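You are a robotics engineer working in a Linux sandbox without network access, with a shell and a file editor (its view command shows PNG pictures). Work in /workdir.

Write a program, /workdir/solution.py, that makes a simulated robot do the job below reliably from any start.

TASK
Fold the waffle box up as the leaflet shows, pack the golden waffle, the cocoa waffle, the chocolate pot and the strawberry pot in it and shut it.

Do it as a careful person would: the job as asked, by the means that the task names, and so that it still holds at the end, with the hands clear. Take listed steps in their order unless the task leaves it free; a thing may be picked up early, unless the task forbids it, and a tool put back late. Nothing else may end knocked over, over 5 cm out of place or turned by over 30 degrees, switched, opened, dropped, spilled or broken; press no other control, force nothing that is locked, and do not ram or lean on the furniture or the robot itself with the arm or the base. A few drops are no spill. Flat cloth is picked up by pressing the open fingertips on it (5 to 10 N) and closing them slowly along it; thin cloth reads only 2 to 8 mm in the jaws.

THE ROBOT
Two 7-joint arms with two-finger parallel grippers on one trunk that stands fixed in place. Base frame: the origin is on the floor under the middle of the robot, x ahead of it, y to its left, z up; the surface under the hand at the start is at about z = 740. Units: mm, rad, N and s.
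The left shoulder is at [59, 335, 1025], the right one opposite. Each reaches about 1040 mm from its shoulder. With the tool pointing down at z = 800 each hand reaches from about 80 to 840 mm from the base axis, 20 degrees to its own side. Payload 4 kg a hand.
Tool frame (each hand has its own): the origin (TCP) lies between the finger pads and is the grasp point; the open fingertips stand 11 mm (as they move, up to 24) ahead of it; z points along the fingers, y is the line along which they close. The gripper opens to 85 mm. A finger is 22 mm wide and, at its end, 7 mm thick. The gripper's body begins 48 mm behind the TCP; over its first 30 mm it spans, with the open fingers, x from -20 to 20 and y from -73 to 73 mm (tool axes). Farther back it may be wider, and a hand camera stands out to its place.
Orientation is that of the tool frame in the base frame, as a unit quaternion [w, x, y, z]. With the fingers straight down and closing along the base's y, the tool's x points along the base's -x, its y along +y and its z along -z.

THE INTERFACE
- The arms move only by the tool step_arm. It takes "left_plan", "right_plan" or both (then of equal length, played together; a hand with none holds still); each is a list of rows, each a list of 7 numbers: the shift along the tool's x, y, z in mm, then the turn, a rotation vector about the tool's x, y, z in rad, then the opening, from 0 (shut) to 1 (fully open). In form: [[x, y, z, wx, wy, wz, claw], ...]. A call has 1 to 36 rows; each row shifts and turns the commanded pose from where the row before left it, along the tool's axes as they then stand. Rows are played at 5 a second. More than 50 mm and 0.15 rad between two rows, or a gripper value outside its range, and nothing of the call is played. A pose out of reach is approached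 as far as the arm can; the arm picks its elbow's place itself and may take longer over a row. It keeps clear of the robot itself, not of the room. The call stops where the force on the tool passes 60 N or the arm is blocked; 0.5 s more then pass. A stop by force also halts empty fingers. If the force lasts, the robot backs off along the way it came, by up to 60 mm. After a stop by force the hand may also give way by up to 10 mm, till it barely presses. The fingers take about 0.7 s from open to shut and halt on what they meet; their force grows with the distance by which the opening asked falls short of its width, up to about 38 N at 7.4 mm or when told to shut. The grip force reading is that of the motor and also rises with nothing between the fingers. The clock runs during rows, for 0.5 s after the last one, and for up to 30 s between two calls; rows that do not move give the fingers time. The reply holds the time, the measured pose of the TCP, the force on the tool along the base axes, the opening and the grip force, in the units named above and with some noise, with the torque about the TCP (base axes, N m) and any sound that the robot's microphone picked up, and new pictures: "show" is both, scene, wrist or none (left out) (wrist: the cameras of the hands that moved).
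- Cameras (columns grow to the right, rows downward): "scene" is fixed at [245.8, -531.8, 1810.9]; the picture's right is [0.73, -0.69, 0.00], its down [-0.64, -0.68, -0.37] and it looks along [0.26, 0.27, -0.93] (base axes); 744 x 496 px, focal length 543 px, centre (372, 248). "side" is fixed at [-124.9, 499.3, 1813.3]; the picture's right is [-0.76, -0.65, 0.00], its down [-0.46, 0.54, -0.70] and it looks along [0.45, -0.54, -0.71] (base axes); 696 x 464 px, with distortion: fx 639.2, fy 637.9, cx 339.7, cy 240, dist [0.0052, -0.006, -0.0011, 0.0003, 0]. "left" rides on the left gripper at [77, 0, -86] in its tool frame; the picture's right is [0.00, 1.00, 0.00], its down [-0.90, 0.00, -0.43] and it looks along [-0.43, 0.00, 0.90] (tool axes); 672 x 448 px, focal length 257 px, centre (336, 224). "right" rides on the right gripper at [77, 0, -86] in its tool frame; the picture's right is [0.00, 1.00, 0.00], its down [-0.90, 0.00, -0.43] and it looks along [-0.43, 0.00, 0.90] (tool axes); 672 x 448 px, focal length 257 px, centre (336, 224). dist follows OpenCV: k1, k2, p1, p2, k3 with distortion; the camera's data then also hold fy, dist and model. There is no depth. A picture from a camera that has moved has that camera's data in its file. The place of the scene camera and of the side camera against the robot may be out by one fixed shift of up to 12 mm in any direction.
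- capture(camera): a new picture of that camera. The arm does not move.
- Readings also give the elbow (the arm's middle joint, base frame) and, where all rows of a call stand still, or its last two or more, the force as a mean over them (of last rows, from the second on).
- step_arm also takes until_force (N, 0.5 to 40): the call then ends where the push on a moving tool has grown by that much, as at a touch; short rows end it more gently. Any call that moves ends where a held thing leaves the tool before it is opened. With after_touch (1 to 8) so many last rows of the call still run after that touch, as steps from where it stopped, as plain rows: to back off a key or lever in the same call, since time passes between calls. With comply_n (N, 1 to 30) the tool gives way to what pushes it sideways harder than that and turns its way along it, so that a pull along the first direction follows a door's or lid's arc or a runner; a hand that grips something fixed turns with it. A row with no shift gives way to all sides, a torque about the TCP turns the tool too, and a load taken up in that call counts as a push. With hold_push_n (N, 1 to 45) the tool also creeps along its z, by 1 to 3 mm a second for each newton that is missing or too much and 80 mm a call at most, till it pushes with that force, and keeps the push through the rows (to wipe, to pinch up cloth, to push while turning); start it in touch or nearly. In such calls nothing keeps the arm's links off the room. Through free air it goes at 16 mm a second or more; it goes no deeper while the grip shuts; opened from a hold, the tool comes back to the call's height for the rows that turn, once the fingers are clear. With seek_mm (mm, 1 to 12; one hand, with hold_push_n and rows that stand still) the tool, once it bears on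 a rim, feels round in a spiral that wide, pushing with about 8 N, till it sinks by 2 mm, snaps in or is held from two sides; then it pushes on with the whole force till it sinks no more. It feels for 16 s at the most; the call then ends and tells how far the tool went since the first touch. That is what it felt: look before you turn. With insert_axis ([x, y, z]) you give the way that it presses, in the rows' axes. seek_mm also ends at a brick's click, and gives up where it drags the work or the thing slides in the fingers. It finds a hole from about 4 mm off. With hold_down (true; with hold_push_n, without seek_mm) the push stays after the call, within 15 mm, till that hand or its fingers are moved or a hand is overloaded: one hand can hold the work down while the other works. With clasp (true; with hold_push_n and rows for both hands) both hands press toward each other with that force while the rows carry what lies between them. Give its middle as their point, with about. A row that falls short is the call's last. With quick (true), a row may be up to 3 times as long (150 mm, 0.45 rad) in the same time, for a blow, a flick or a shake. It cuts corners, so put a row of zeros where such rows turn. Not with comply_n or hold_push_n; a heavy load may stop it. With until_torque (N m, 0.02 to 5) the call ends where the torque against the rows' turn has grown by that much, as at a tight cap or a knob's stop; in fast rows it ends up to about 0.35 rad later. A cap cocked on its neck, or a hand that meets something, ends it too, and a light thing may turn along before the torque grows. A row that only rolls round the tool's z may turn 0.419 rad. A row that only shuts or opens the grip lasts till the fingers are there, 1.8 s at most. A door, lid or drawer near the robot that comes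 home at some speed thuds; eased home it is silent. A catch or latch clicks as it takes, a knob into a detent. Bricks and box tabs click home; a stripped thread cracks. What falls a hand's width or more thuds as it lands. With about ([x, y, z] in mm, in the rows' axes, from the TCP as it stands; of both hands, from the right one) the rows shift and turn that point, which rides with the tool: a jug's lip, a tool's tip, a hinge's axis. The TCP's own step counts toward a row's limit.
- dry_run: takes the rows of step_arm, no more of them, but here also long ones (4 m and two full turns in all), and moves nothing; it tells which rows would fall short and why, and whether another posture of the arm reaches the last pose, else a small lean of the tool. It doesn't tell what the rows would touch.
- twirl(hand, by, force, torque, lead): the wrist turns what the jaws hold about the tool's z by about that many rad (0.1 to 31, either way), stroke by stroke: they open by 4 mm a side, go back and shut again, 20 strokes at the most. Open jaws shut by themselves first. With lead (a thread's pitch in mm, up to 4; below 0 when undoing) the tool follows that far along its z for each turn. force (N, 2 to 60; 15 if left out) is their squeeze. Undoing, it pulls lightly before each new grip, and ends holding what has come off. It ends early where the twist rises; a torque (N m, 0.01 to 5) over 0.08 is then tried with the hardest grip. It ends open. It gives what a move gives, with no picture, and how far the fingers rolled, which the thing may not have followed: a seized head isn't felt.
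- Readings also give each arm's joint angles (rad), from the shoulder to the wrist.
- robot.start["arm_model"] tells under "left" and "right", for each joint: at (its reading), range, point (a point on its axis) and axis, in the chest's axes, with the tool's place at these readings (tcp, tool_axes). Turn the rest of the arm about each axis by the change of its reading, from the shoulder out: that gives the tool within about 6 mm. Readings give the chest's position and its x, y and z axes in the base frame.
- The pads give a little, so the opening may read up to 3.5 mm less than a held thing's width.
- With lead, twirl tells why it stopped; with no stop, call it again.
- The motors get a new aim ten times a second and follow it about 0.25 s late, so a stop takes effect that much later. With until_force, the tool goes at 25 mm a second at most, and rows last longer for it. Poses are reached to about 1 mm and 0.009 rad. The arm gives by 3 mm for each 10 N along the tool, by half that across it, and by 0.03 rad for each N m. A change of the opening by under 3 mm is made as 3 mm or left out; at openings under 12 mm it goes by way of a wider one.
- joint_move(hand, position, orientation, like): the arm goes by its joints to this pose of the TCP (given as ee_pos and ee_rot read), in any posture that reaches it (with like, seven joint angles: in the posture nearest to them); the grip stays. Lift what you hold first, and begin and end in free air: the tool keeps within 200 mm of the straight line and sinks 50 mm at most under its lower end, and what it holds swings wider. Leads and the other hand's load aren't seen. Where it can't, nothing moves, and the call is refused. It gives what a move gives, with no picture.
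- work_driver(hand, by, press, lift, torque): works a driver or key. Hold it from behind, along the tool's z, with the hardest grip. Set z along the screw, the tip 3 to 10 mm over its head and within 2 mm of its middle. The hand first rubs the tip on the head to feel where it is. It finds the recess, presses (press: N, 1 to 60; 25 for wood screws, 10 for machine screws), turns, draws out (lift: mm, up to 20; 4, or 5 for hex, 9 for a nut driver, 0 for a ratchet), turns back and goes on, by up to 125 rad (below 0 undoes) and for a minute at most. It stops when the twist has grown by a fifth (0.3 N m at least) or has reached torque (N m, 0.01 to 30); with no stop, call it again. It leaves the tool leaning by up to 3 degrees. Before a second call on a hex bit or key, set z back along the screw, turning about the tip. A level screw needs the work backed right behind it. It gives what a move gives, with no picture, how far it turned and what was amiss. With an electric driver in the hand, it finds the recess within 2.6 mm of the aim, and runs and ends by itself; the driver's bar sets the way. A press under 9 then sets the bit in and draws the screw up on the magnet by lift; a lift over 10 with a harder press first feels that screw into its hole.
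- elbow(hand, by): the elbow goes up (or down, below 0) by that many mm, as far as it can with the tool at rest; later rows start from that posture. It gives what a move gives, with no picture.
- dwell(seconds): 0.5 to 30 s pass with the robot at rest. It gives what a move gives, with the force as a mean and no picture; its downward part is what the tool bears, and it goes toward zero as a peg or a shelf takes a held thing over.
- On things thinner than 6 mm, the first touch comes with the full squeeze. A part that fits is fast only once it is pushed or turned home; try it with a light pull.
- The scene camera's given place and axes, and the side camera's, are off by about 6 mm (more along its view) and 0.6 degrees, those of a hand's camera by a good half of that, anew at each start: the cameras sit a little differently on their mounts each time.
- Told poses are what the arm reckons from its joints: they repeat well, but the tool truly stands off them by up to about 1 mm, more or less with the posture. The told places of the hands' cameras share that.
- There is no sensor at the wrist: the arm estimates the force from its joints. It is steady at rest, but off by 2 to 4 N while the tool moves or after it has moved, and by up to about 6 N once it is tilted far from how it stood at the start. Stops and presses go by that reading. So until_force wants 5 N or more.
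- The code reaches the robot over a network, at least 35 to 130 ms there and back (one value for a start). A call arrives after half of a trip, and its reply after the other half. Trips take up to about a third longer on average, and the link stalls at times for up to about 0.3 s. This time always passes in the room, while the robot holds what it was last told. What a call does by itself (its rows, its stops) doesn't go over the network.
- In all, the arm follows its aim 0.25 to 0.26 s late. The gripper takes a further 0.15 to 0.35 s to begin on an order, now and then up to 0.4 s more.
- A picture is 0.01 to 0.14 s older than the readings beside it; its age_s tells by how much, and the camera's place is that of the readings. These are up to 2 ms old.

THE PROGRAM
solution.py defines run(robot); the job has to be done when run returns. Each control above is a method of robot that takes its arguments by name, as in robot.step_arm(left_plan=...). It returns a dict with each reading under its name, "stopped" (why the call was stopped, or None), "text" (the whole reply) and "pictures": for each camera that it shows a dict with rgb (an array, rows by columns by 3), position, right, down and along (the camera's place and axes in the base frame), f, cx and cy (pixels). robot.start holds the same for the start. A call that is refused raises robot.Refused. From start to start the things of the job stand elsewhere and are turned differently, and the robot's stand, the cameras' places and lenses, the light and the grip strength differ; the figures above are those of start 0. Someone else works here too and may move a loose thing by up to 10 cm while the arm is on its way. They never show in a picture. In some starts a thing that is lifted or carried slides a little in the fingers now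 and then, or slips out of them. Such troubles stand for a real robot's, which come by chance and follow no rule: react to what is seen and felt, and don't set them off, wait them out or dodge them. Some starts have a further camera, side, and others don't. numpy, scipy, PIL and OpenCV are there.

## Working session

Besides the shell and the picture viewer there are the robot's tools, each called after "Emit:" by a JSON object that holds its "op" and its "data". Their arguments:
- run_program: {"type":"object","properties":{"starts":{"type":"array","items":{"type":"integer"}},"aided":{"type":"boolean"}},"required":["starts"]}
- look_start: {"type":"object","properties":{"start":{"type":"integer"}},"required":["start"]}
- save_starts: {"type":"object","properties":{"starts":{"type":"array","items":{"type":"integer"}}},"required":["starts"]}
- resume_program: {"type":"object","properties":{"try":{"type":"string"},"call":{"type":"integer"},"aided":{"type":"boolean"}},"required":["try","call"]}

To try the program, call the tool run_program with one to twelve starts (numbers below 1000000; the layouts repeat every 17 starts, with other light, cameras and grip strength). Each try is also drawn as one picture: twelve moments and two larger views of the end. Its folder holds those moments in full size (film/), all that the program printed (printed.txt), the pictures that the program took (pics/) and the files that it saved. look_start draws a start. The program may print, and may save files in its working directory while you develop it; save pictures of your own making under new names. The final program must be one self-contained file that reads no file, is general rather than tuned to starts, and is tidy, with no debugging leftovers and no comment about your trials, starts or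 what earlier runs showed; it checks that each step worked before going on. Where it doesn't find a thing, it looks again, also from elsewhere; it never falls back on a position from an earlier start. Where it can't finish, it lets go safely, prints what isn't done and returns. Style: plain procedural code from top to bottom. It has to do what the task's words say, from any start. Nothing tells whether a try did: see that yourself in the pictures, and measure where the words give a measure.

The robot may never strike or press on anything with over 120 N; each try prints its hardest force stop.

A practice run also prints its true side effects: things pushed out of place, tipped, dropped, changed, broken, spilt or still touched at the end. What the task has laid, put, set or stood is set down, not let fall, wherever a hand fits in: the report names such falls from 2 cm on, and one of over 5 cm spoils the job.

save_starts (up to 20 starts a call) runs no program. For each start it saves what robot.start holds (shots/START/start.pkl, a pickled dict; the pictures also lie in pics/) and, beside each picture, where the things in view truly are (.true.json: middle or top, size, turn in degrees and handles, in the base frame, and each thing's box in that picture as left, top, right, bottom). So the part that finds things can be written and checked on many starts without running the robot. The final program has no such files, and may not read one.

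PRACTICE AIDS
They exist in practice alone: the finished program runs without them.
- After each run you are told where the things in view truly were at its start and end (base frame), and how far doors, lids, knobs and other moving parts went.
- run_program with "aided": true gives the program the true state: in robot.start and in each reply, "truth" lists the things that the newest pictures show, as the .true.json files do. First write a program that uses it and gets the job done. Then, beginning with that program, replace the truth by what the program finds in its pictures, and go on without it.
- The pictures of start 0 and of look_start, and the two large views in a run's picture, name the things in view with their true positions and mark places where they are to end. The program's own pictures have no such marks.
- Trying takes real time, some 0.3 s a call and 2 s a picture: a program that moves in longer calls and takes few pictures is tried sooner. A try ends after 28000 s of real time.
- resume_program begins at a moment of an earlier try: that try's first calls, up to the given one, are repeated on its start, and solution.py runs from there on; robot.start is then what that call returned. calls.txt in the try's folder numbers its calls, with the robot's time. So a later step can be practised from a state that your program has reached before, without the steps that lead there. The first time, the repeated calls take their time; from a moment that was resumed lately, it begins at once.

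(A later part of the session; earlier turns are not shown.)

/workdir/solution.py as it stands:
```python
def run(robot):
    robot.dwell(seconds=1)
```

```bash
cd /workdir && ls runs | tail -2 && ./sm2 075; ./lp 075 5 5 150 | grep -v capt
```

```text
074_start131
075_start125
075_start125 L 6 ['240'] presses 0 F 0.0 wt ['86'] miss 3.2 lost 0 | ffl75/73 fwi96/92 lli32/27 lli89/92 | #180 row 5 (left hand): the held thing left the tool; #197 row 6 (left hand): the held thing left the tool; #220 row 6 (left hand): the force on the tool changed
== 5 call 109 t 267.6
  > best_place 400,-196,0 margin 24
#110 R 1,-78,136 F=-0,0,-1 w=0.0/23.2 fs=89 ns=89 fbe=84 nbe=83 ffe=90 nfe=90 fw=90 wt=86 iw=93
#111 L -1,330,270 F=-1,-1,0 w=85.1/0.0
#112 R -16,-41,244 F=-1,-0,-0 w=85.1/0.0
  > track_box True box 427.8,-223.8,-0.4 MISS -1.4,1.2,0.2
  > best_place 400,-196,0 margin 24
#114 R 91,-0,111 F=-2,0,0 w=44.4/0.0
#115 R 90,0,54 F=0,1,0 w=2.1/22.5
#116 R 62,28,54 F=1,0,2 w=2.1/22.7
#117 R 62,29,133 F=-1,1,-1 w=29.9/0.1
#118 R -17,-41,244 F=-1,1,0 w=85.1/0.0
  > track_box True box 399.8,-196.4,0.1 MISS -2.0,1.0,0.3
  > best_place 400,-196,0 margin 23
#120 R 0,-332,270 F=0,1,1 w=85.1/0.0
#121 L -3,-184,46 F=-0,-1,1 w=0.0/22.7
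#122 L -3,-185,26 F=0,-0,3 w=0.0/22.4
#123 L -4,-183,23 F=1,-1,25 w=0.0/23.2
#124 R -16,-321,244 F=-1,-0,1 w=85.1/0.1
  > track_box True box 400.0,-197.7,0.2 MISS -1.9,-0.2,0.3
#126 L -4,-182,23 F=1,3,28 w=0.0/22.8
#127 R 4,-362,97 F=-0,0,2 w=40.0/0.0
#128 R 5,-358,26 F=-1,-0,8 w=40.5/0.8
#129 R 6,-349,26 F=-1,-7,6 w=41.6/4.2
#130 R 5,-283,52 F=-1,-0,1 w=40.0/0.6 flap=130
#131 dwel
#132 R 6,-335,121 F=-1,1,-0 w=40.0/0.1 flap=73
#133 R 0,-247,214 F=1,-1,-0 w=84.9/0.0
  > panel_angle flap 75 true 73.2
#135 L -4,-182,23 F=-2,-0,27 w=0.0/22.2
#136 R 119,-252,96 F=-1,-1,0 w=49.9/0.0
#137 R 115,-251,25 F=-0,2,6 w=50.4/0.5
#138 R 107,-252,25 F=12,1,1 w=52.0/6.0
#139 R 30,-251,39 F=1,-0,1 w=49.9/1.2 farw=158
#140 dwel
#141 R 92,-252,120 F=-1,1,-0 w=49.9/0.1 farw=92
#142 R 1,-229,213 F=0,0,-1 w=84.9/0.0
  > panel_angle far wing 96 true 92.2
#144 L -5,-182,23 F=4,0,25 w=0.0/22.9
#145 R -118,-252,94 F=-1,-0,0 w=49.9/0.0
#146 R -113,-252,25 F=-2,0,13 w=51.3/3.1
#147 R -106,-251,24 F=-17,-1,15 w=54.1/11.3
#148 R -30,-251,38 F=-2,-0,3 w=50.4/1.2 nw=157
#149 dwel
#150 R -91,-252,119 F=0,0,-1 w=49.7/0.2 nw=92
#151 R 1,-229,214 F=-0,1,-1 w=85.1/0.0
  > panel_angle near wing 99 true 92.4
```

```bash
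cd /workdir && cat > x1.py <<'E'

_le=lift_edge
CNT=[0]
def lift_edge(hand,on_arc,length,preload):
    CNT[0]+=1
    return _le(hand,on_arc,length,preload if CNT[0]%2==0 else -6)
E
./b v -r 065_start125 5 -x x1.py -o "{'to':5}"
```

```text
runs/065_start125 resume at call 109
```

Emit:
{"op": "resume_program", "data": {"try": "065_start125", "call": 109, "aided": true}}

```text
start 125: the program ran to its end; ended at 437 s after 73 calls; force stops 0; side effects: waffle box lid is still touched; picture: runs/076_start125/film.png
truly, at the start (base frame, mm): waffle box middle [413.0, -226.0, 741.0], turned 160.0 degrees; golden waffle middle [513.0, 168.0, 754.0], turned -77.0 degrees; waffle box inside top [412.0, -227.0, 742.0], turned 160.0 degrees; cocoa waffle middle [426.0, 156.0, 754.0], turned -86.0 degrees; chocolate pot middle [336.0, 186.0, 755.0], turned -82.0 degrees; strawberry pot middle [348.0, 102.0, 755.0], turned -82.0 degrees; waffle box left front ear middle [561.0, -153.0, 741.0], turned to -0.0 degrees (shut 90.0, open 0.0); waffle box left side middle [522.0, -265.0, 741.0], turned to -0.0 degrees (shut 90.0, open 0.0); waffle box front wall middle [453.0, -114.0, 741.0], turned to -0.0 degrees (shut 90.0, open 0.0); order tray middle [429.0, 156.0, 746.0], turned -82.0 degrees; waffle box wall top middle [463.0, -86.0, 741.0], turned to -0.0 degrees (shut 90.0, open 0.0); waffle box inner wall middle [473.0, -59.0, 741.0], turned to 0.0 degrees (shut 90.0, open 0.0); waffle box left back ear middle [481.0, -376.0, 741.0], turned to 0.0 degrees (shut 90.0, open 0.0); waffle box back wall middle [372.0, -338.0, 741.0], turned to -0.0 degrees (shut 90.0, open 0.0); waffle box right front ear middle [345.0, -75.0, 741.0], turned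 to -0.0 degrees (shut 90.0, open 0.0); waffle box right side middle [304.0, -187.0, 741.0], turned to -0.0 degrees (shut 90.0, open 0.0)
truly, at the end (base frame, mm): waffle box middle [402.0, -197.0, 741.0], turned -179.0 degrees; golden waffle middle [513.0, 168.0, 754.0], turned -77.0 degrees; waffle box inside top [402.0, -198.0, 742.0], turned -179.0 degrees; cocoa waffle middle [426.0, 156.0, 754.0], turned -86.0 degrees; chocolate pot middle [336.0, 186.0, 755.0], turned -82.0 degrees; strawberry pot middle [348.0, 102.0, 755.0], turned -82.0 degrees; waffle box lid middle [404.0, -431.0, 741.0], turned to 0.2 degrees (shut 90.0, open 0.0); waffle box back wall middle [403.0, -316.0, 741.0], turned to -0.2 degrees (shut 90.0, open 0.0); waffle box right lid wing middle [320.0, -436.0, 763.0], turned to 90.6 degrees (shut 90.0, open 0.0); waffle box left lid wing middle [489.0, -434.0, 763.0], turned to 92.2 degrees (shut 90.0, open 0.0); waffle box right back ear middle [343.0, -290.0, 768.0], turned to 83.1 degrees (shut 90.0, open 0.0); waffle box left back ear middle [463.0, -289.0, 768.0], turned to 83.4 degrees (shut 90.0, open 0.0); waffle box lid flap middle [405.0, -527.0, 763.0], turned to 72.5 degrees (shut 90.0, open 0.0); waffle box right side middle [313.0, -198.0, 768.0], turned to 89.0 degrees (shut 90.0, open 0.0); waffle box left side middle [491.0, -196.0, 768.0], turned to 89.5 degrees (shut 90.0, open 0.0); waffle box inner wall middle [401.0, -110.0, 769.0], turned to 93.2 degrees (shut 90.0, open 0.0)
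truly, parts that move: waffle box left front ear turns from 90 (shut) to 0 (open) degrees: -0 at the start, -0 to 89.6 on the way, 89.6 at the end; waffle box left side turns from 90 (shut) to 0 (open) degrees: -0 at the start, -0 to 89.7 on the way, 89.5 at the end; waffle box front wall turns from 90 (shut) to 0 (open) degrees: -0 at the start, -0 to 89.5 on the way, 89.5 at the end; waffle box wall top turns from 90 (shut) to 0 (open) degrees: -0 at the start, -0 to 86.5 on the way, 86.5 at the end; waffle box inner wall turns from 90 (shut) to 0 (open) degrees: 0 at the start, 0 to 93.2 on the way, 93.2 at the end; waffle box left back ear turns from 90 (shut) to 0 (open) degrees: 0 at the start, 0 to 83.6 on the way, 83.4 at the end; waffle box back wall turns from 90 (shut) to 0 (open) degrees: -0 at the start, -0.2 to 0.3 on the way, -0.2 at the end; waffle box right front ear turns from 90 (shut) to 0 (open) degrees: -0 at the start, -0 to 89.6 on the way, 89.6 at the end
```

```bash
cd /workdir && ./lp 076 5 5 150 | grep -v capt | sed -n '18,100p'
```

```text
#123 L -4,-184,23 F=1,-0,25 w=0.0/22.7
#124 R -16,-320,244 F=-1,-0,0 w=85.1/0.1
  > track_box True box 401.2,-198.2,0.4 MISS -1.5,-0.2,0.4
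#126 L -4,-182,23 F=1,3,27 w=0.0/22.3
#127 R 6,-362,97 F=-0,1,1 w=40.0/0.0
#128 R 6,-358,26 F=-1,-1,8 w=40.5/0.5
#129 R 6,-358,26 F=-1,-0,7 w=40.5/0.6
#130 R 5,-282,52 F=1,0,1 w=40.0/0.1
#131 dwel
#132 R 5,-335,121 F=-1,-0,-0 w=40.0/0.2
#133 R 1,-246,214 F=-0,1,-0 w=84.9/0.1
  > panel_angle flap 0 true 0.0
#135 R -16,-321,244 F=-0,0,0 w=84.9/0.0
  > track_box True box 401.2,-198.4,0.4 MISS -1.6,-0.4,0.4
#137 R 13,-363,97 F=-0,-0,0 w=40.5/0.0
#138 R 14,-358,26 F=-2,-1,7 w=40.7/0.3
#139 R 14,-348,26 F=1,-9,6 w=42.1/4.8
#140 R 13,-283,52 F=-0,-3,3 w=40.7/1.0 flap=129
#141 dwel
#142 R 13,-335,121 F=-0,1,-1 w=40.5/0.0 flap=73
#143 R 1,-247,214 F=0,1,0 w=85.1/0.0
  > panel_angle flap 75 true 72.7
#145 L -4,-182,23 F=-2,0,26 w=0.0/22.6
#146 R 118,-251,95 F=0,1,0 w=50.4/0.1
#147 R 115,-251,25 F=0,1,8 w=50.8/1.5
#148 R 115,-251,25 F=-0,2,7 w=50.8/1.3
#149 R 30,-251,38 F=-1,-0,1 w=50.4/0.1
#150 dwel
#151 R 91,-251,119 F=1,1,-0 w=50.4/0.1
#152 R 1,-229,213 F=0,-1,-1 w=85.1/0.1
  > panel_angle far wing 0 true 0.3
#154 R -17,-320,243 F=-1,2,-1 w=85.1/0.0
  > track_box True box 401.2,-198.6,0.4 MISS -1.5,-0.6,0.4
#156 R 118,-243,95 F=-1,1,1 w=50.4/0.2
#157 R 115,-243,25 F=-1,2,7 w=50.8/1.1
#158 R 105,-244,24 F=14,0,2 w=52.9/7.4
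#159 R 30,-243,39 F=2,-1,4 w=50.4/1.0 farw=157
#160 dwel
#161 R 91,-243,120 F=-1,-2,-0 w=50.4/0.0 farw=92
#162 R 0,-228,214 F=1,0,-1 w=85.1/0.0
  > panel_angle far wing 99 true 92.2
#164 L -6,-182,23 F=3,2,25 w=0.0/22.8
#165 R -118,-250,95 F=0,1,-0 w=50.4/0.1
#166 R -114,-251,25 F=-2,-0,13 w=51.3/3.0
#167 R -114,-251,25 F=-2,-0,13 w=51.5/3.2
#168 R -30,-250,38 F=-1,-0,-0 w=50.4/0.0
#169 dwel
#170 R -91,-251,119 F=-1,0,-1 w=50.4/0.1
#171 R 1,-228,214 F=-1,-1,0 w=85.1/0.0
  > panel_angle near wing 9 true 0.4
#173 R -17,-320,243 F=1,1,2 w=85.1/0.0
  > track_box True box 401.5,-199.0,-0.3 MISS -1.7,-1.0,0.4
#175 R -118,-259,95 F=-1,0,-0 w=50.4/0.0
#176 R -114,-259,25 F=-3,1,12 w=51.3/2.9
#177 R -104,-259,24 F=-18,-0,13 w=54.1/10.5
#178 R -30,-259,39 F=0,1,3 w=50.4/0.1 nw=155
#179 dwel
#180 R -91,-259,118 F=-0,-1,-1 w=50.4/0.0 nw=91
#181 R 0,-228,214 F=-2,-1,0 w=85.1/0.1
  > panel_angle near wing 99 true 90.6
```

```bash
cd /workdir && ./b v && wc -l solution.py
```

```text
1228 solution.py
```

Emit:
{"op": "run_program", "data": {"starts": [136,137,138,139,140,141,142,143,144,145,146,147], "aided": true}}

```text
start 136: the program ran to its end; ended at 574 s after 246 calls; force stops 0; side effects: none; picture: runs/077_start136/film.png
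truly, at the start (base frame, mm): waffle box middle [505.0, -321.0, 741.0], turned -176.0 degrees; golden waffle middle [567.0, 50.0, 754.0], turned -96.0 degrees; waffle box inside top [505.0, -322.0, 742.0], turned -176.0 degrees; cocoa waffle middle [481.0, 67.0, 754.0], turned -105.0 degrees; chocolate pot middle [405.0, 125.0, 755.0], turned -101.0 degrees; strawberry pot middle [389.0, 42.0, 755.0], turned -101.0 degrees; order tray middle [483.0, 66.0, 746.0], turned -101.0 degrees; waffle box front wall middle [496.0, -202.0, 741.0], turned to -0.0 degrees (shut 90.0, open 0.0); waffle box wall top middle [493.0, -173.0, 741.0], turned to -0.0 degrees (shut 90.0, open 0.0); waffle box right side middle [390.0, -330.0, 741.0], turned to -0.0 degrees (shut 90.0, open 0.0); waffle box right front ear middle [381.0, -211.0, 741.0], turned to -0.0 degrees (shut 90.0, open 0.0); waffle box inner wall middle [491.0, -144.0, 741.0], turned to -0.0 degrees (shut 90.0, open 0.0); waffle box left side middle [620.0, -312.0, 741.0], turned to -0.0 degrees (shut 90.0, open 0.0); waffle box left front ear middle [610.0, -193.0, 741.0], turned to -0.0 degrees (shut 90.0, open 0.0); waffle box back wall middle [514.0, -440.0, 741.0], turned to -0.0 degrees (shut 90.0, open 0.0); waffle box right back ear middle [399.0, -448.0, 741.0], turned to 0.0 degrees (shut 90.0, open 0.0)
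truly, at the end (base frame, mm): waffle box middle [409.0, -179.0, 741.0], turned -177.0 degrees; golden waffle middle [384.0, -221.0, 752.0], turned 3.0 degrees; waffle box inside top [409.0, -181.0, 742.0], turned -177.0 degrees; cocoa waffle middle [379.0, -151.0, 752.0], turned 3.0 degrees; chocolate pot middle [461.0, -211.0, 753.0], turned -54.0 degrees; strawberry pot middle [457.0, -147.0, 753.0], turned -53.0 degrees; order tray middle [483.0, 66.0, 746.0], turned -101.0 degrees; waffle box wall top middle [404.0, -89.0, 795.0], turned to 84.2 degrees (shut 90.0, open 0.0); waffle box front wall middle [404.0, -87.0, 768.0], turned to 89.5 degrees (shut 90.0, open 0.0); waffle box inner wall middle [404.0, -92.0, 769.0], turned to 95.1 degrees (shut 90.0, open 0.0); waffle box left front ear middle [463.0, -86.0, 768.0], turned to 89.6 degrees (shut 90.0, open 0.0); waffle box lid flap middle [404.0, -95.0, 766.0], turned to 88.2 degrees (shut 90.0, open 0.0); waffle box right front ear middle [344.0, -93.0, 768.0], turned to 89.6 degrees (shut 90.0, open 0.0); waffle box back wall middle [414.0, -271.0, 768.0], turned to 90.0 degrees (shut 90.0, open 0.0); waffle box right back ear middle [354.0, -272.0, 768.0], turned to 89.6 degrees (shut 90.0, open 0.0); waffle box left back ear middle [474.0, -266.0, 768.0], turned to 89.6 degrees (shut 90.0, open 0.0)
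truly, parts that move: waffle box front wall turns from 90 (shut) to 0 (open) degrees: -0 at the start, -0.1 to 90.5 on the way, 89.5 at the end; waffle box wall top turns from 90 (shut) to 0 (open) degrees: -0 at the start, -0.1 to 88 on the way, 84.2 at the end; waffle box right side turns from 90 (shut) to 0 (open) degrees: -0 at the start, -0 to 142.7 on the way, 89.4 at the end; waffle box right front ear turns from 90 (shut) to 0 (open) degrees: -0 at the start, -10 to 148.5 on the way, 89.6 at the end; waffle box inner wall turns from 90 (shut) to 0 (open) degrees: -0 at the start, -0 to 156.3 on the way, 95.1 at the end; waffle box left side turns from 90 (shut) to 0 (open) degrees: -0 at the start, -0 to 142.4 on the way, 89.4 at the end; waffle box left front ear turns from 90 (shut) to 0 (open) degrees: -0 at the start, -9.5 to 143.5 on the way, 89.6 at the end; waffle box back wall turns from 90 (shut) to 0 (open) degrees: -0 at the start, -0.2 to 90.4 on the way, 90 at the end

start 137: the program ran to its end; ended at 555 s after 241 calls; force stops 0; side effects: none; picture: runs/077_start137/film.png
truly, at the start (base frame, mm): waffle box middle [495.0, -201.0, 741.0], turned 173.0 degrees; golden waffle middle [567.0, 167.0, 754.0], turned -80.0 degrees; waffle box inside top [495.0, -202.0, 742.0], turned 173.0 degrees; cocoa waffle middle [480.0, 160.0, 754.0], turned -89.0 degrees; chocolate pot middle [391.0, 195.0, 755.0], turned -85.0 degrees; strawberry pot middle [398.0, 111.0, 755.0], turned -85.0 degrees; order tray middle [483.0, 160.0, 746.0], turned -85.0 degrees; waffle box right side middle [381.0, -186.0, 741.0], turned to -0.0 degrees (shut 90.0, open 0.0); waffle box right front ear middle [396.0, -68.0, 741.0],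 turned to -0.0 degrees (shut 90.0, open 0.0); waffle box front wall middle [510.0, -82.0, 741.0], turned to -0.0 degrees (shut 90.0, open 0.0); waffle box wall top middle [514.0, -53.0, 741.0], turned to -0.0 degrees (shut 90.0, open 0.0); waffle box inner wall middle [517.0, -25.0, 741.0], turned to -0.0 degrees (shut 90.0, open 0.0); waffle box right back ear middle [366.0, -304.0, 741.0], turned to 0.0 degrees (shut 90.0, open 0.0); waffle box back wall middle [480.0, -319.0, 741.0], turned to -0.0 degrees (shut 90.0, open 0.0); waffle box left side middle [610.0, -215.0, 741.0], turned to -0.0 degrees (shut 90.0, open 0.0); waffle box left front ear middle [624.0, -97.0, 741.0], turned to -0.0 degrees (shut 90.0, open 0.0)
truly, at the end (base frame, mm): waffle box middle [464.0, -136.0, 741.0], turned 180.0 degrees; golden waffle middle [437.0, -176.0, 752.0], turned -1.0 degrees; waffle box inside top [464.0, -138.0, 742.0], turned 180.0 degrees; cocoa waffle middle [439.0, -107.0, 752.0], turned 0.0 degrees; chocolate pot middle [515.0, -170.0, 753.0], turned -40.0 degrees; strawberry pot middle [514.0, -106.0, 753.0], turned -40.0 degrees; order tray middle [483.0, 160.0, 746.0], turned -85.0 degrees; waffle box wall top middle [465.0, -46.0, 795.0], turned to 84.4 degrees (shut 90.0, open 0.0); waffle box front wall middle [465.0, -44.0, 768.0], turned to 89.5 degrees (shut 90.0, open 0.0); waffle box right front ear middle [405.0, -46.0, 768.0], turned to 89.6 degrees (shut 90.0, open 0.0); waffle box inner wall middle [465.0, -49.0, 769.0], turned to 94.8 degrees (shut 90.0, open 0.0); waffle box lid flap middle [465.0, -52.0, 766.0], turned to 88.3 degrees (shut 90.0, open 0.0); waffle box back wall middle [464.0, -228.0, 768.0], turned to 90.0 degrees (shut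 90.0, open 0.0); waffle box left front ear middle [524.0, -47.0, 768.0], turned to 89.6 degrees (shut 90.0, open 0.0); waffle box right back ear middle [404.0, -226.0, 768.0], turned to 89.6 degrees (shut 90.0, open 0.0); waffle box left back ear middle [524.0, -227.0, 768.0], turned to 89.6 degrees (shut 90.0, open 0.0)
truly, parts that move: waffle box right side turns from 90 (shut) to 0 (open) degrees: -0 at the start, -0 to 143.4 on the way, 89.4 at the end; waffle box right front ear turns from 90 (shut) to 0 (open) degrees: -0 at the start, -11.4 to 149.6 on the way, 89.6 at the end; waffle box front wall turns from 90 (shut) to 0 (open) degrees: -0 at the start, -0.1 to 90.5 on the way, 89.5 at the end; waffle box wall top turns from 90 (shut) to 0 (open) degrees: -0 at the start, -0.3 to 88.3 on the way, 84.4 at the end; waffle box inner wall turns from 90 (shut) to 0 (open) degrees: -0 at the start, -0 to 156.3 on the way, 94.8 at the end; waffle box right back ear turns from 90 (shut) to 0 (open) degrees: 0 at the start, -11.4 to 145.5 on the way, 89.6 at the end; waffle box back wall turns from 90 (shut) to 0 (open) degrees: -0 at the start, -0.2 to 90.4 on the way, 90 at the end; waffle box left side turns from 90 (shut) to 0 (open) degrees: -0 at the start, -0 to 142.3 on the way, 89.3 at the end

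start 138: the program ran to its end; ended at 585 s after 248 calls; force stops 0; side effects: none; picture: runs/077_start138/film.png
truly, at the start (base frame, mm): waffle box middle [492.0, -183.0, 741.0], turned 151.0 degrees; golden waffle middle [622.0, 131.0, 754.0], turned -89.0 degrees; waffle box inside top [492.0, -184.0, 742.0], turned 151.0 degrees; cocoa waffle middle [535.0, 136.0, 754.0], turned -98.0 degrees; chocolate pot middle [452.0, 184.0, 755.0], turned -94.0 degrees; strawberry pot middle [447.0, 100.0, 755.0], turned -94.0 degrees; order tray middle [537.0, 136.0, 746.0], turned -94.0 degrees; waffle box right side middle [391.0, -128.0, 741.0], turned to -0.0 degrees (shut 90.0, open 0.0); waffle box right front ear middle [448.0, -24.0, 741.0], turned to -0.0 degrees (shut 90.0, open 0.0); waffle box right back ear middle [335.0, -232.0, 741.0], turned to 0.0 degrees (shut 90.0, open 0.0); waffle box front wall middle [549.0, -79.0, 741.0], turned to -0.0 degrees (shut 90.0, open 0.0); waffle box back wall middle [435.0, -288.0, 741.0], turned to -0.0 degrees (shut 90.0, open 0.0); waffle box wall top middle [563.0, -53.0, 741.0], turned to 0.0 degrees (shut 90.0, open 0.0); waffle box left side middle [594.0, -239.0, 741.0], turned to -0.0 degrees (shut 90.0, open 0.0); waffle box inner wall middle [577.0, -27.0, 741.0], turned to 0.0 degrees (shut 90.0, open 0.0); waffle box left front ear middle [651.0, -134.0, 741.0], turned to -0.0 degrees (shut 90.0, open 0.0)
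truly, at the end (base frame, mm): waffle box middle [475.0, -127.0, 741.0], turned 180.0 degrees; golden waffle middle [448.0, -168.0, 752.0], turned -1.0 degrees; waffle box inside top [475.0, -129.0, 742.0], turned 180.0 degrees; cocoa waffle middle [448.0, -99.0, 752.0], turned 0.0 degrees; chocolate pot middle [523.0, -162.0, 753.0], turned -49.0 degrees; strawberry pot middle [523.0, -99.0, 753.0], turned -49.0 degrees; order tray middle [538.0, 136.0, 746.0], turned -94.0 degrees; waffle box wall top middle [475.0, -37.0, 795.0], turned to 83.8 degrees (shut 90.0, open 0.0); waffle box front wall middle [475.0, -35.0, 768.0], turned to 89.5 degrees (shut 90.0, open 0.0); waffle box right front ear middle [416.0, -37.0, 768.0], turned to 89.6 degrees (shut 90.0, open 0.0); waffle box inner wall middle [475.0, -40.0, 769.0], turned to 95.4 degrees (shut 90.0, open 0.0); waffle box back wall middle [475.0, -219.0, 768.0], turned to 90.0 degrees (shut 90.0, open 0.0); waffle box right back ear middle [415.0, -217.0, 768.0], turned to 89.6 degrees (shut 90.0, open 0.0); waffle box lid flap middle [475.0, -43.0, 766.0], turned to 88.3 degrees (shut 90.0, open 0.0); waffle box left front ear middle [535.0, -38.0, 768.0], turned to 89.6 degrees (shut 90.0, open 0.0); waffle box left back ear middle [535.0, -217.0, 768.0], turned to 89.6 degrees (shut 90.0, open 0.0)
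truly, parts that move: waffle box right side turns from 90 (shut) to 0 (open) degrees: -0 at the start, -0 to 142.2 on the way, 89.4 at the end; waffle box right front ear turns from 90 (shut) to 0 (open) degrees: -0 at the start, -9 to 148.6 on the way, 89.6 at the end; waffle box right back ear turns from 90 (shut) to 0 (open) degrees: 0 at the start, -8.9 to 147.6 on the way, 89.6 at the end; waffle box front wall turns from 90 (shut) to 0 (open) degrees: -0 at the start, -0.1 to 90.5 on the way, 89.5 at the end; waffle box back wall turns from 90 (shut) to 0 (open) degrees: -0 at the start, -0.2 to 90.4 on the way, 90 at the end; waffle box wall top turns from 90 (shut) to 0 (open) degrees: 0 at the start, -0.3 to 88.2 on the way, 83.8 at the end; waffle box left side turns from 90 (shut) to 0 (open) degrees: -0 at the start, -0 to 141.6 on the way, 89 at the end; waffle box inner wall turns from 90 (shut) to 0 (open) degrees: 0 at the start, 0 to 156.3 on the way, 95.4 at the end

start 139: the program ran to its end; ended at 596 s after 260 calls; force stops 0; side effects: none; picture: runs/077_start139/film.png
truly, at the start (base frame, mm): waffle box middle [458.0, -256.0, 741.0], turned 173.0 degrees; golden waffle middle [528.0, 114.0, 754.0], turned -84.0 degrees; waffle box inside top [458.0, -258.0, 742.0], turned 173.0 degrees; cocoa waffle middle [440.0, 112.0, 754.0], turned -93.0 degrees; chocolate pot middle [354.0, 153.0, 755.0], turned -89.0 degrees; strawberry pot middle [356.0, 69.0, 755.0], turned -89.0 degrees; order tray middle [443.0, 112.0, 746.0], turned -89.0 degrees; waffle box left side middle [573.0, -270.0, 741.0], turned to -0.0 degrees (shut 90.0, open 0.0); waffle box front wall middle [472.0, -138.0, 741.0], turned to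 -0.0 degrees (shut 90.0, open 0.0); waffle box back wall middle [444.0, -375.0, 741.0], turned to -0.0 degrees (shut 90.0, open 0.0); waffle box wall top middle [475.0, -109.0, 741.0], turned to -0.0 degrees (shut 90.0, open 0.0); waffle box left front ear middle [586.0, -151.0, 741.0], turned to -0.0 degrees (shut 90.0, open 0.0); waffle box right side middle [343.0, -243.0, 741.0], turned to -0.0 degrees (shut 90.0, open 0.0); waffle box left back ear middle [559.0, -387.0, 741.0], turned to 0.0 degrees (shut 90.0, open 0.0); waffle box inner wall middle [478.0, -80.0, 741.0], turned to 0.0 degrees (shut 90.0, open 0.0); waffle box right front ear middle [357.0, -125.0, 741.0], turned to -0.0 degrees (shut 90.0, open 0.0)
truly, at the end (base frame, mm): waffle box middle [410.0, -180.0, 741.0], turned -179.0 degrees; golden waffle middle [383.0, -220.0, 752.0], turned 1.0 degrees; waffle box inside top [410.0, -181.0, 742.0], turned -179.0 degrees; cocoa waffle middle [383.0, -151.0, 752.0], turned 1.0 degrees; chocolate pot middle [460.0, -214.0, 753.0], turned -43.0 degrees; strawberry pot middle [458.0, -150.0, 753.0], turned -43.0 degrees; order tray middle [443.0, 112.0, 746.0], turned -89.0 degrees; waffle box wall top middle [409.0, -90.0, 795.0], turned to 83.6 degrees (shut 90.0, open 0.0); waffle box front wall middle [409.0, -87.0, 768.0], turned to 89.5 degrees (shut 90.0, open 0.0); waffle box inner wall middle [409.0, -93.0, 769.0], turned to 95.6 degrees (shut 90.0, open 0.0); waffle box left front ear middle [468.0, -89.0, 768.0], turned to 89.6 degrees (shut 90.0, open 0.0); waffle box lid flap middle [409.0, -95.0, 766.0], turned to 88.3 degrees (shut 90.0, open 0.0); waffle box right front ear middle [349.0, -91.0, 768.0], turned to 89.6 degrees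 (shut 90.0, open 0.0); waffle box back wall middle [411.0, -272.0, 768.0], turned to 90.0 degrees (shut 90.0, open 0.0); waffle box right back ear middle [351.0, -270.0, 768.0], turned to 89.6 degrees (shut 90.0, open 0.0); waffle box leaflet middle [711.0, -554.0, 873.0], turned -93.0 degrees
truly, parts that move: waffle box left side turns from 90 (shut) to 0 (open) degrees: -0 at the start, -0 to 143.1 on the way, 89 at the end; waffle box front wall turns from 90 (shut) to 0 (open) degrees: -0 at the start, -0.1 to 90.4 on the way, 89.5 at the end; waffle box back wall turns from 90 (shut) to 0 (open) degrees: -0 at the start, -0.2 to 90.3 on the way, 90 at the end; waffle box wall top turns from 90 (shut) to 0 (open) degrees: -0 at the start, -0.4 to 88 on the way, 83.6 at the end; waffle box left front ear turns from 90 (shut) to 0 (open) degrees: -0 at the start, -10.9 to 144.5 on the way, 89.6 at the end; waffle box right side turns from 90 (shut) to 0 (open) degrees: -0 at the start, -0 to 142.3 on the way, 89.4 at the end; waffle box left back ear turns from 90 (shut) to 0 (open) degrees: 0 at the start, -10.8 to 148.6 on the way, 89.6 at the end; waffle box inner wall turns from 90 (shut) to 0 (open) degrees: 0 at the start, 0 to 156.4 on the way, 95.6 at the end
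Trouble: the food slipped in the fingers.

start 140: the program ran to its end; ended at 616 s after 256 calls; force stops 0; side effects: none; picture: runs/077_start140/film.png
truly, at the start (base frame, mm): waffle box middle [410.0, -206.0, 741.0], turned -156.0 degrees; golden waffle middle [518.0, 153.0, 754.0], turned -84.0 degrees; waffle box inside top [410.0, -207.0, 742.0], turned -156.0 degrees; cocoa waffle middle [430.0, 152.0, 754.0], turned -93.0 degrees; chocolate pot middle [344.0, 192.0, 755.0], turned -89.0 degrees; strawberry pot middle [345.0, 108.0, 755.0], turned -89.0 degrees; order tray middle [433.0, 152.0, 746.0], turned -89.0 degrees; waffle box left front ear middle [466.0, -50.0, 741.0], turned to -0.0 degrees (shut 90.0, open 0.0); waffle box left side middle [515.0, -159.0, 741.0], turned to -0.0 degrees (shut 90.0, open 0.0); waffle box front wall middle [361.0, -97.0, 741.0], turned to -0.0 degrees (shut 90.0, open 0.0); waffle box wall top middle [349.0, -70.0, 741.0], turned to -0.0 degrees (shut 90.0, open 0.0); waffle box inner wall middle [337.0, -44.0, 741.0], turned to -0.0 degrees (shut 90.0, open 0.0); waffle box right front ear middle [256.0, -144.0, 741.0], turned to -0.0 degrees (shut 90.0, open 0.0); waffle box left back ear middle [563.0, -267.0, 741.0], turned to 0.0 degrees (shut 90.0, open 0.0); waffle box right side middle [304.0, -253.0, 741.0], turned to -0.0 degrees (shut 90.0, open 0.0); waffle box back wall middle [458.0, -315.0, 741.0], turned to -0.0 degrees (shut 90.0, open 0.0)
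truly, at the end (base frame, mm): waffle box middle [405.0, -198.0, 741.0], turned -157.0 degrees; golden waffle middle [396.0, -245.0, 752.0], turned 24.0 degrees; waffle box inside top [405.0, -199.0, 742.0], turned -157.0 degrees; cocoa waffle middle [368.0, -183.0, 752.0], turned 24.0 degrees; chocolate pot middle [465.0, -210.0, 753.0], turned -20.0 degrees; strawberry pot middle [438.0, -151.0, 753.0], turned -20.0 degrees; order tray middle [433.0, 152.0, 746.0], turned -89.0 degrees; waffle box wall top middle [369.0, -116.0, 795.0], turned to 84.0 degrees (shut 90.0, open 0.0); waffle box left front ear middle [423.0, -92.0, 768.0], turned to 89.6 degrees (shut 90.0, open 0.0); waffle box right back ear middle [385.0, -305.0, 768.0], turned to 89.6 degrees (shut 90.0, open 0.0); waffle box front wall middle [368.0, -114.0, 768.0], turned to 89.5 degrees (shut 90.0, open 0.0); waffle box inner wall middle [370.0, -118.0, 769.0], turned to 95.2 degrees (shut 90.0, open 0.0); waffle box back wall middle [441.0, -283.0, 768.0], turned to 90.0 degrees (shut 90.0, open 0.0); waffle box lid flap middle [371.0, -121.0, 766.0], turned to 88.3 degrees (shut 90.0, open 0.0); waffle box right front ear middle [314.0, -139.0, 768.0], turned to 89.6 degrees (shut 90.0, open 0.0); waffle box left back ear middle [495.0, -257.0, 768.0], turned to 89.6 degrees (shut 90.0, open 0.0)
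truly, parts that move: waffle box left front ear turns from 90 (shut) to 0 (open) degrees: -0 at the start, -12.1 to 145.6 on the way, 89.6 at the end; waffle box left side turns from 90 (shut) to 0 (open) degrees: -0 at the start, -0 to 143.7 on the way, 89 at the end; waffle box front wall turns from 90 (shut) to 0 (open) degrees: -0 at the start, -0.1 to 90.5 on the way, 89.5 at the end; waffle box wall top turns from 90 (shut) to 0 (open) degrees: -0 at the start, -0.6 to 87.4 on the way, 84 at the end; waffle box inner wall turns from 90 (shut) to 0 (open) degrees: -0 at the start, -0 to 156.4 on the way, 95.2 at the end; waffle box right front ear turns from 90 (shut) to 0 (open) degrees: -0 at the start, -10.4 to 148.1 on the way, 89.6 at the end; waffle box left back ear turns from 90 (shut) to 0 (open) degrees: 0 at the start, -12.1 to 148.9 on the way, 89.6 at the end; waffle box right side turns from 90 (shut) to 0 (open) degrees: -0 at the start, -0 to 142.9 on the way, 89.4 at the end

start 141: the program ran to its end; ended at 592 s after 260 calls; force stops 0; side effects: none; picture: runs/077_start141/film.png
truly, at the start (base frame, mm): waffle box middle [410.0, -227.0, 741.0], turned 172.0 degrees; golden waffle middle [526.0, 143.0, 754.0], turned -91.0 degrees; waffle box inside top [410.0, -228.0, 742.0], turned 172.0 degrees; cocoa waffle middle [438.0, 152.0, 754.0], turned -100.0 degrees; chocolate pot middle [358.0, 202.0, 755.0], turned -96.0 degrees; strawberry pot middle [349.0, 119.0, 755.0], turned -96.0 degrees; waffle box left front ear middle [541.0, -125.0, 741.0], turned to -0.0 degrees (shut 90.0, open 0.0); waffle box left side middle [525.0, -243.0, 741.0], turned to -0.0 degrees (shut 90.0, open 0.0); waffle box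 front wall middle [427.0, -109.0, 741.0], turned to -0.0 degrees (shut 90.0, open 0.0); waffle box wall top middle [431.0, -80.0, 741.0], turned to -0.0 degrees (shut 90.0, open 0.0); waffle box inner wall middle [435.0, -51.0, 741.0], turned to -0.0 degrees (shut 90.0, open 0.0); waffle box left back ear middle [508.0, -361.0, 741.0], turned to 0.0 degrees (shut 90.0, open 0.0); waffle box right front ear middle [313.0, -93.0, 741.0], turned to -0.0 degrees (shut 90.0, open 0.0); order tray middle [441.0, 152.0, 746.0], turned -96.0 degrees; waffle box back wall middle [394.0, -345.0, 741.0], turned to -0.0 degrees (shut 90.0, open 0.0); waffle box right side middle [296.0, -211.0, 741.0], turned to -0.0 degrees (shut 90.0, open 0.0)
truly, at the end (base frame, mm): waffle box middle [374.0, -207.0, 741.0], turned -180.0 degrees; golden waffle middle [346.0, -247.0, 752.0], turned 0.0 degrees; waffle box inside top [374.0, -208.0, 742.0], turned -180.0 degrees; cocoa waffle middle [348.0, -177.0, 752.0], turned 0.0 degrees; chocolate pot middle [425.0, -242.0, 753.0], turned -51.0 degrees; strawberry pot middle [425.0, -176.0, 753.0], turned -55.0 degrees; order tray middle [441.0, 152.0, 746.0], turned -96.0 degrees; waffle box wall top middle [374.0, -117.0, 795.0], turned to 83.6 degrees (shut 90.0, open 0.0); waffle box front wall middle [374.0, -114.0, 768.0], turned to 89.5 degrees (shut 90.0, open 0.0); waffle box inner wall middle [374.0, -119.0, 769.0], turned to 95.6 degrees (shut 90.0, open 0.0); waffle box back wall middle [374.0, -299.0, 768.0], turned to 90.0 degrees (shut 90.0, open 0.0); waffle box lid flap middle [374.0, -122.0, 766.0], turned to 88.3 degrees (shut 90.0, open 0.0); waffle box right front ear middle [314.0, -117.0, 768.0], turned to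 89.6 degrees (shut 90.0, open 0.0); waffle box left front ear middle [433.0, -117.0, 768.0], turned to 89.6 degrees (shut 90.0, open 0.0); waffle box right back ear middle [314.0, -297.0, 768.0], turned to 89.6 degrees (shut 90.0, open 0.0); waffle box left back ear middle [434.0, -296.0, 768.0], turned to 89.6 degrees (shut 90.0, open 0.0)
truly, parts that move: waffle box left front ear turns from 90 (shut) to 0 (open) degrees: -0 at the start, -10.5 to 145.5 on the way, 89.6 at the end; waffle box left side turns from 90 (shut) to 0 (open) degrees: -0 at the start, -0 to 142.9 on the way, 89.2 at the end; waffle box front wall turns from 90 (shut) to 0 (open) degrees: -0 at the start, -0.1 to 90.5 on the way, 89.5 at the end; waffle box wall top turns from 90 (shut) to 0 (open) degrees: -0 at the start, -0.6 to 87.5 on the way, 83.6 at the end; waffle box inner wall turns from 90 (shut) to 0 (open) degrees: -0 at the start, -0 to 156.4 on the way, 95.6 at the end; waffle box left back ear turns from 90 (shut) to 0 (open) degrees: 0 at the start, -10.4 to 150.3 on the way, 89.6 at the end; waffle box right front ear turns from 90 (shut) to 0 (open) degrees: -0 at the start, -10.1 to 146.5 on the way, 89.6 at the end; waffle box back wall turns from 90 (shut) to 0 (open) degrees: -0 at the start, -0.2 to 90.4 on the way, 90 at the end
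Trouble: the food slipped in the fingers.

start 142: the program ran to its end; ended at 572 s after 246 calls; force stops 0; side effects: none; picture: runs/077_start142/film.png
truly, at the start (base frame, mm): waffle box middle [413.0, -226.0, 741.0], turned 160.0 degrees; golden waffle middle [513.0, 168.0, 754.0], turned -77.0 degrees; waffle box inside top [412.0, -227.0, 742.0], turned 160.0 degrees; cocoa waffle middle [426.0, 156.0, 754.0], turned -86.0 degrees; chocolate pot middle [336.0, 186.0, 755.0], turned -82.0 degrees; strawberry pot middle [348.0, 102.0, 755.0], turned -82.0 degrees; waffle box left side middle [522.0, -265.0, 741.0], turned to -0.0 degrees (shut 90.0, open 0.0); waffle box left back ear middle [481.0, -376.0, 741.0], turned to 0.0 degrees (shut 90.0, open 0.0); waffle box back wall middle [372.0, -338.0, 741.0], turned to -0.0 degrees (shut 90.0, open 0.0); waffle box left front ear middle [561.0, -153.0, 741.0], turned to -0.0 degrees (shut 90.0, open 0.0); waffle box front wall middle [453.0, -114.0, 741.0], turned to -0.0 degrees (shut 90.0, open 0.0); order tray middle [429.0, 156.0, 746.0], turned -82.0 degrees; waffle box wall top middle [463.0, -86.0, 741.0], turned to -0.0 degrees (shut 90.0, open 0.0); waffle box right side middle [304.0, -187.0, 741.0], turned to -0.0 degrees (shut 90.0, open 0.0); waffle box inner wall middle [473.0, -59.0, 741.0], turned to 0.0 degrees (shut 90.0, open 0.0); waffle box right back ear middle [264.0, -298.0, 741.0], turned to 0.0 degrees (shut 90.0, open 0.0)
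truly, at the end (base frame, mm): waffle box middle [413.0, -183.0, 741.0], turned 180.0 degrees; golden waffle middle [387.0, -222.0, 752.0], turned 1.0 degrees; waffle box inside top [413.0, -184.0, 742.0], turned 180.0 degrees; cocoa waffle middle [386.0, -153.0, 752.0], turned 0.0 degrees; chocolate pot middle [463.0, -219.0, 753.0], turned -36.0 degrees; strawberry pot middle [463.0, -153.0, 753.0], turned -37.0 degrees; order tray middle [429.0, 156.0, 746.0], turned -82.0 degrees; waffle box wall top middle [413.0, -93.0, 795.0], turned to 86.2 degrees (shut 90.0, open 0.0); waffle box front wall middle [413.0, -90.0, 768.0], turned to 89.5 degrees (shut 90.0, open 0.0); waffle box inner wall middle [413.0, -95.0, 769.0], turned to 93.1 degrees (shut 90.0, open 0.0); waffle box back wall middle [412.0, -275.0, 768.0], turned to 90.0 degrees (shut 90.0, open 0.0); waffle box right front ear middle [353.0, -93.0, 768.0], turned to 89.6 degrees (shut 90.0, open 0.0); waffle box lid flap middle [413.0, -98.0, 766.0], turned to 88.3 degrees (shut 90.0, open 0.0); waffle box left front ear middle [472.0, -93.0, 768.0], turned to 89.6 degrees (shut 90.0, open 0.0); waffle box right back ear middle [353.0, -272.0, 768.0], turned to 89.6 degrees (shut 90.0, open 0.0); waffle box left back ear middle [472.0, -273.0, 768.0], turned to 89.6 degrees (shut 90.0, open 0.0)
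truly, parts that move: waffle box left side turns from 90 (shut) to 0 (open) degrees: -0 at the start, -0 to 143.8 on the way, 89.1 at the end; waffle box left back ear turns from 90 (shut) to 0 (open) degrees: 0 at the start, -12.2 to 148 on the way, 89.6 at the end; waffle box back wall turns from 90 (shut) to 0 (open) degrees: -0 at the start, -0.2 to 90.4 on the way, 90 at the end; waffle box left front ear turns from 90 (shut) to 0 (open) degrees: -0 at the start, -12.3 to 146.5 on the way, 89.6 at the end; waffle box front wall turns from 90 (shut) to 0 (open) degrees: -0 at the start, -0 to 90.5 on the way, 89.5 at the end; waffle box wall top turns from 90 (shut) to 0 (open) degrees: -0 at the start, -0 to 87.9 on the way, 86.2 at the end; waffle box right side turns from 90 (shut) to 0 (open) degrees: -0 at the start, -0 to 143.4 on the way, 89.4 at the end; waffle box inner wall turns from 90 (shut) to 0 (open) degrees: 0 at the start, 0 to 156.2 on the way, 93.1 at the end

start 143: the program ran to its end; ended at 599 s after 251 calls; force stops 0; side effects: none; picture: runs/077_start143/film.png
truly, at the start (base frame, mm): waffle box middle [487.0, -275.0, 741.0], turned -176.0 degrees; golden waffle middle [613.0, 112.0, 754.0], turned -85.0 degrees; waffle box inside top [487.0, -276.0, 742.0], turned -176.0 degrees; cocoa waffle middle [525.0, 112.0, 754.0], turned -94.0 degrees; chocolate pot middle [440.0, 154.0, 755.0], turned -90.0 degrees; strawberry pot middle [440.0, 70.0, 755.0], turned -90.0 degrees; order tray middle [528.0, 112.0, 746.0], turned -90.0 degrees; waffle box front wall middle [478.0, -156.0, 741.0], turned to -0.0 degrees (shut 90.0, open 0.0); waffle box wall top middle [475.0, -126.0, 741.0], turned to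 -0.0 degrees (shut 90.0, open 0.0); waffle box left side middle [602.0, -265.0, 741.0], turned to -0.0 degrees (shut 90.0, open 0.0); waffle box left front ear middle [593.0, -147.0, 741.0], turned to -0.0 degrees (shut 90.0, open 0.0); waffle box inner wall middle [473.0, -98.0, 741.0], turned to 0.0 degrees (shut 90.0, open 0.0); waffle box right side middle [372.0, -284.0, 741.0], turned to -0.0 degrees (shut 90.0, open 0.0); waffle box right front ear middle [363.0, -165.0, 741.0], turned to -0.0 degrees (shut 90.0, open 0.0); waffle box back wall middle [496.0, -393.0, 741.0], turned to -0.0 degrees (shut 90.0, open 0.0); waffle box left back ear middle [611.0, -384.0, 741.0], turned to 0.0 degrees (shut 90.0, open 0.0)
truly, at the end (base frame, mm): waffle box middle [450.0, -156.0, 741.0], turned -173.0 degrees; golden waffle middle [426.0, -199.0, 752.0], turned 7.0 degrees; waffle box inside top [450.0, -158.0, 742.0], turned -173.0 degrees; cocoa waffle middle [418.0, -131.0, 752.0], turned 7.0 degrees; chocolate pot middle [500.0, -187.0, 753.0], turned -39.0 degrees; strawberry pot middle [493.0, -122.0, 753.0], turned -38.0 degrees; order tray middle [528.0, 112.0, 746.0], turned -90.0 degrees; waffle box wall top middle [439.0, -67.0, 795.0], turned to 84.9 degrees (shut 90.0, open 0.0); waffle box front wall middle [439.0, -65.0, 768.0], turned to 89.5 degrees (shut 90.0, open 0.0); waffle box left front ear middle [498.0, -60.0, 768.0], turned to 89.6 degrees (shut 90.0, open 0.0); waffle box inner wall middle [439.0, -70.0, 769.0], turned to 94.3 degrees (shut 90.0, open 0.0); waffle box right back ear middle [401.0, -253.0, 768.0], turned to 89.6 degrees (shut 90.0, open 0.0); waffle box back wall middle [460.0, -248.0, 768.0], turned to 90.0 degrees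 (shut 90.0, open 0.0); waffle box lid flap middle [440.0, -72.0, 766.0], turned to 88.3 degrees (shut 90.0, open 0.0); waffle box right front ear middle [380.0, -74.0, 768.0], turned to 89.6 degrees (shut 90.0, open 0.0); waffle box left back ear middle [520.0, -239.0, 768.0], turned to 89.6 degrees (shut 90.0, open 0.0)
truly, parts that move: waffle box front wall turns from 90 (shut) to 0 (open) degrees: -0 at the start, -0.1 to 90.5 on the way, 89.5 at the end; waffle box wall top turns from 90 (shut) to 0 (open) degrees: -0 at the start, -0.2 to 87.1 on the way, 84.9 at the end; waffle box left side turns from 90 (shut) to 0 (open) degrees: -0 at the start, -0 to 142.5 on the way, 89.4 at the end; waffle box left front ear turns from 90 (shut) to 0 (open) degrees: -0 at the start, -9.7 to 147 on the way, 89.6 at the end; waffle box inner wall turns from 90 (shut) to 0 (open) degrees: 0 at the start, 0 to 156.3 on the way, 94.3 at the end; waffle box right side turns from 90 (shut) to 0 (open) degrees: -0 at the start, -0 to 142.3 on the way, 89 at the end; waffle box right front ear turns from 90 (shut) to 0 (open) degrees: -0 at the start, -9.3 to 148.5 on the way, 89.6 at the end; waffle box back wall turns from 90 (shut) to 0 (open) degrees: -0 at the start, -0.2 to 90.4 on the way, 90 at the end

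start 144: the program ran to its end; ended at 587 s after 246 calls; force stops 0; side effects: none; picture: runs/077_start144/film.png
truly, at the start (base frame, mm): waffle box middle [544.0, -211.0, 741.0], turned 164.0 degrees; golden waffle middle [627.0, 180.0, 754.0], turned -77.0 degrees; waffle box inside top [543.0, -213.0, 742.0], turned 164.0 degrees; cocoa waffle middle [540.0, 168.0, 754.0], turned -86.0 degrees; chocolate pot middle [450.0, 198.0, 755.0], turned -82.0 degrees; strawberry pot middle [461.0, 115.0, 755.0], turned -82.0 degrees; waffle box right side middle [433.0, -180.0, 741.0], turned to -0.0 degrees (shut 90.0, open 0.0); waffle box back wall middle [512.0, -326.0, 741.0], turned to -0.0 degrees (shut 90.0, open 0.0); waffle box right back ear middle [401.0, -294.0, 741.0], turned to 0.0 degrees (shut 90.0, open 0.0); waffle box front wall middle [576.0, -97.0, 741.0], turned to -0.0 degrees (shut 90.0, open 0.0); waffle box right front ear middle [465.0, -66.0, 741.0], turned to -0.0 degrees (shut 90.0, open 0.0); waffle box left side middle [655.0, -243.0, 741.0], turned to -0.0 degrees (shut 90.0, open 0.0); waffle box wall top middle [584.0, -68.0, 741.0], turned to -0.0 degrees (shut 90.0, open 0.0); waffle box left back ear middle [623.0, -357.0, 741.0], turned to 0.0 degrees (shut 90.0, open 0.0); waffle box inner wall middle [592.0, -41.0, 741.0], turned to -0.0 degrees (shut 90.0, open 0.0); waffle box left front ear middle [687.0, -128.0, 741.0], turned to -0.0 degrees (shut 90.0, open 0.0)
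truly, at the end (base frame, mm): waffle box middle [470.0, -134.0, 741.0], turned -180.0 degrees; golden waffle middle [443.0, -174.0, 752.0], turned 0.0 degrees; waffle box inside top [470.0, -136.0, 742.0], turned -180.0 degrees; cocoa waffle middle [443.0, -106.0, 752.0], turned -1.0 degrees; chocolate pot middle [521.0, -170.0, 753.0], turned -35.0 degrees; strawberry pot middle [519.0, -104.0, 753.0], turned -36.0 degrees; order tray middle [543.0, 169.0, 746.0], turned -82.0 degrees; waffle box wall top middle [469.0, -44.0, 795.0], turned to 84.7 degrees (shut 90.0, open 0.0); waffle box front wall middle [469.0, -42.0, 768.0], turned to 89.5 degrees (shut 90.0, open 0.0); waffle box right front ear middle [410.0, -45.0, 768.0], turned to 89.6 degrees (shut 90.0, open 0.0); waffle box inner wall middle [469.0, -47.0, 769.0], turned to 94.5 degrees (shut 90.0, open 0.0); waffle box back wall middle [471.0, -227.0, 768.0], turned to 90.0 degrees (shut 90.0, open 0.0); waffle box right back ear middle [411.0, -225.0, 768.0], turned to 89.6 degrees (shut 90.0, open 0.0); waffle box lid flap middle [469.0, -50.0, 766.0], turned to 88.3 degrees (shut 90.0, open 0.0); waffle box left front ear middle [529.0, -44.0, 768.0], turned to 89.6 degrees (shut 90.0, open 0.0); waffle box left back ear middle [531.0, -224.0, 768.0], turned to 89.6 degrees (shut 90.0, open 0.0)
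truly, parts that move: waffle box right side turns from 90 (shut) to 0 (open) degrees: -0 at the start, -0 to 142.6 on the way, 89.4 at the end; waffle box back wall turns from 90 (shut) to 0 (open) degrees: -0 at the start, -0.2 to 90.4 on the way, 90 at the end; waffle box right back ear turns from 90 (shut) to 0 (open) degrees: 0 at the start, -9.7 to 146.5 on the way, 89.6 at the end; waffle box front wall turns from 90 (shut) to 0 (open) degrees: -0 at the start, -0.1 to 90.5 on the way, 89.5 at the end; waffle box right front ear turns from 90 (shut) to 0 (open) degrees: -0 at the start, -9.8 to 148.2 on the way, 89.6 at the end; waffle box left side turns from 90 (shut) to 0 (open) degrees: -0 at the start, -0 to 142.3 on the way, 89.4 at the end; waffle box wall top turns from 90 (shut) to 0 (open) degrees: -0 at the start, -0.7 to 88 on the way, 84.7 at the end; waffle box left back ear turns from 90 (shut) to 0 (open) degrees: 0 at the start, -9.3 to 148 on the way, 89.6 at the end

start 145: the program ran to its end; ended at 573 s after 247 calls; force stops 0; side effects: none; picture: runs/077_start145/film.png
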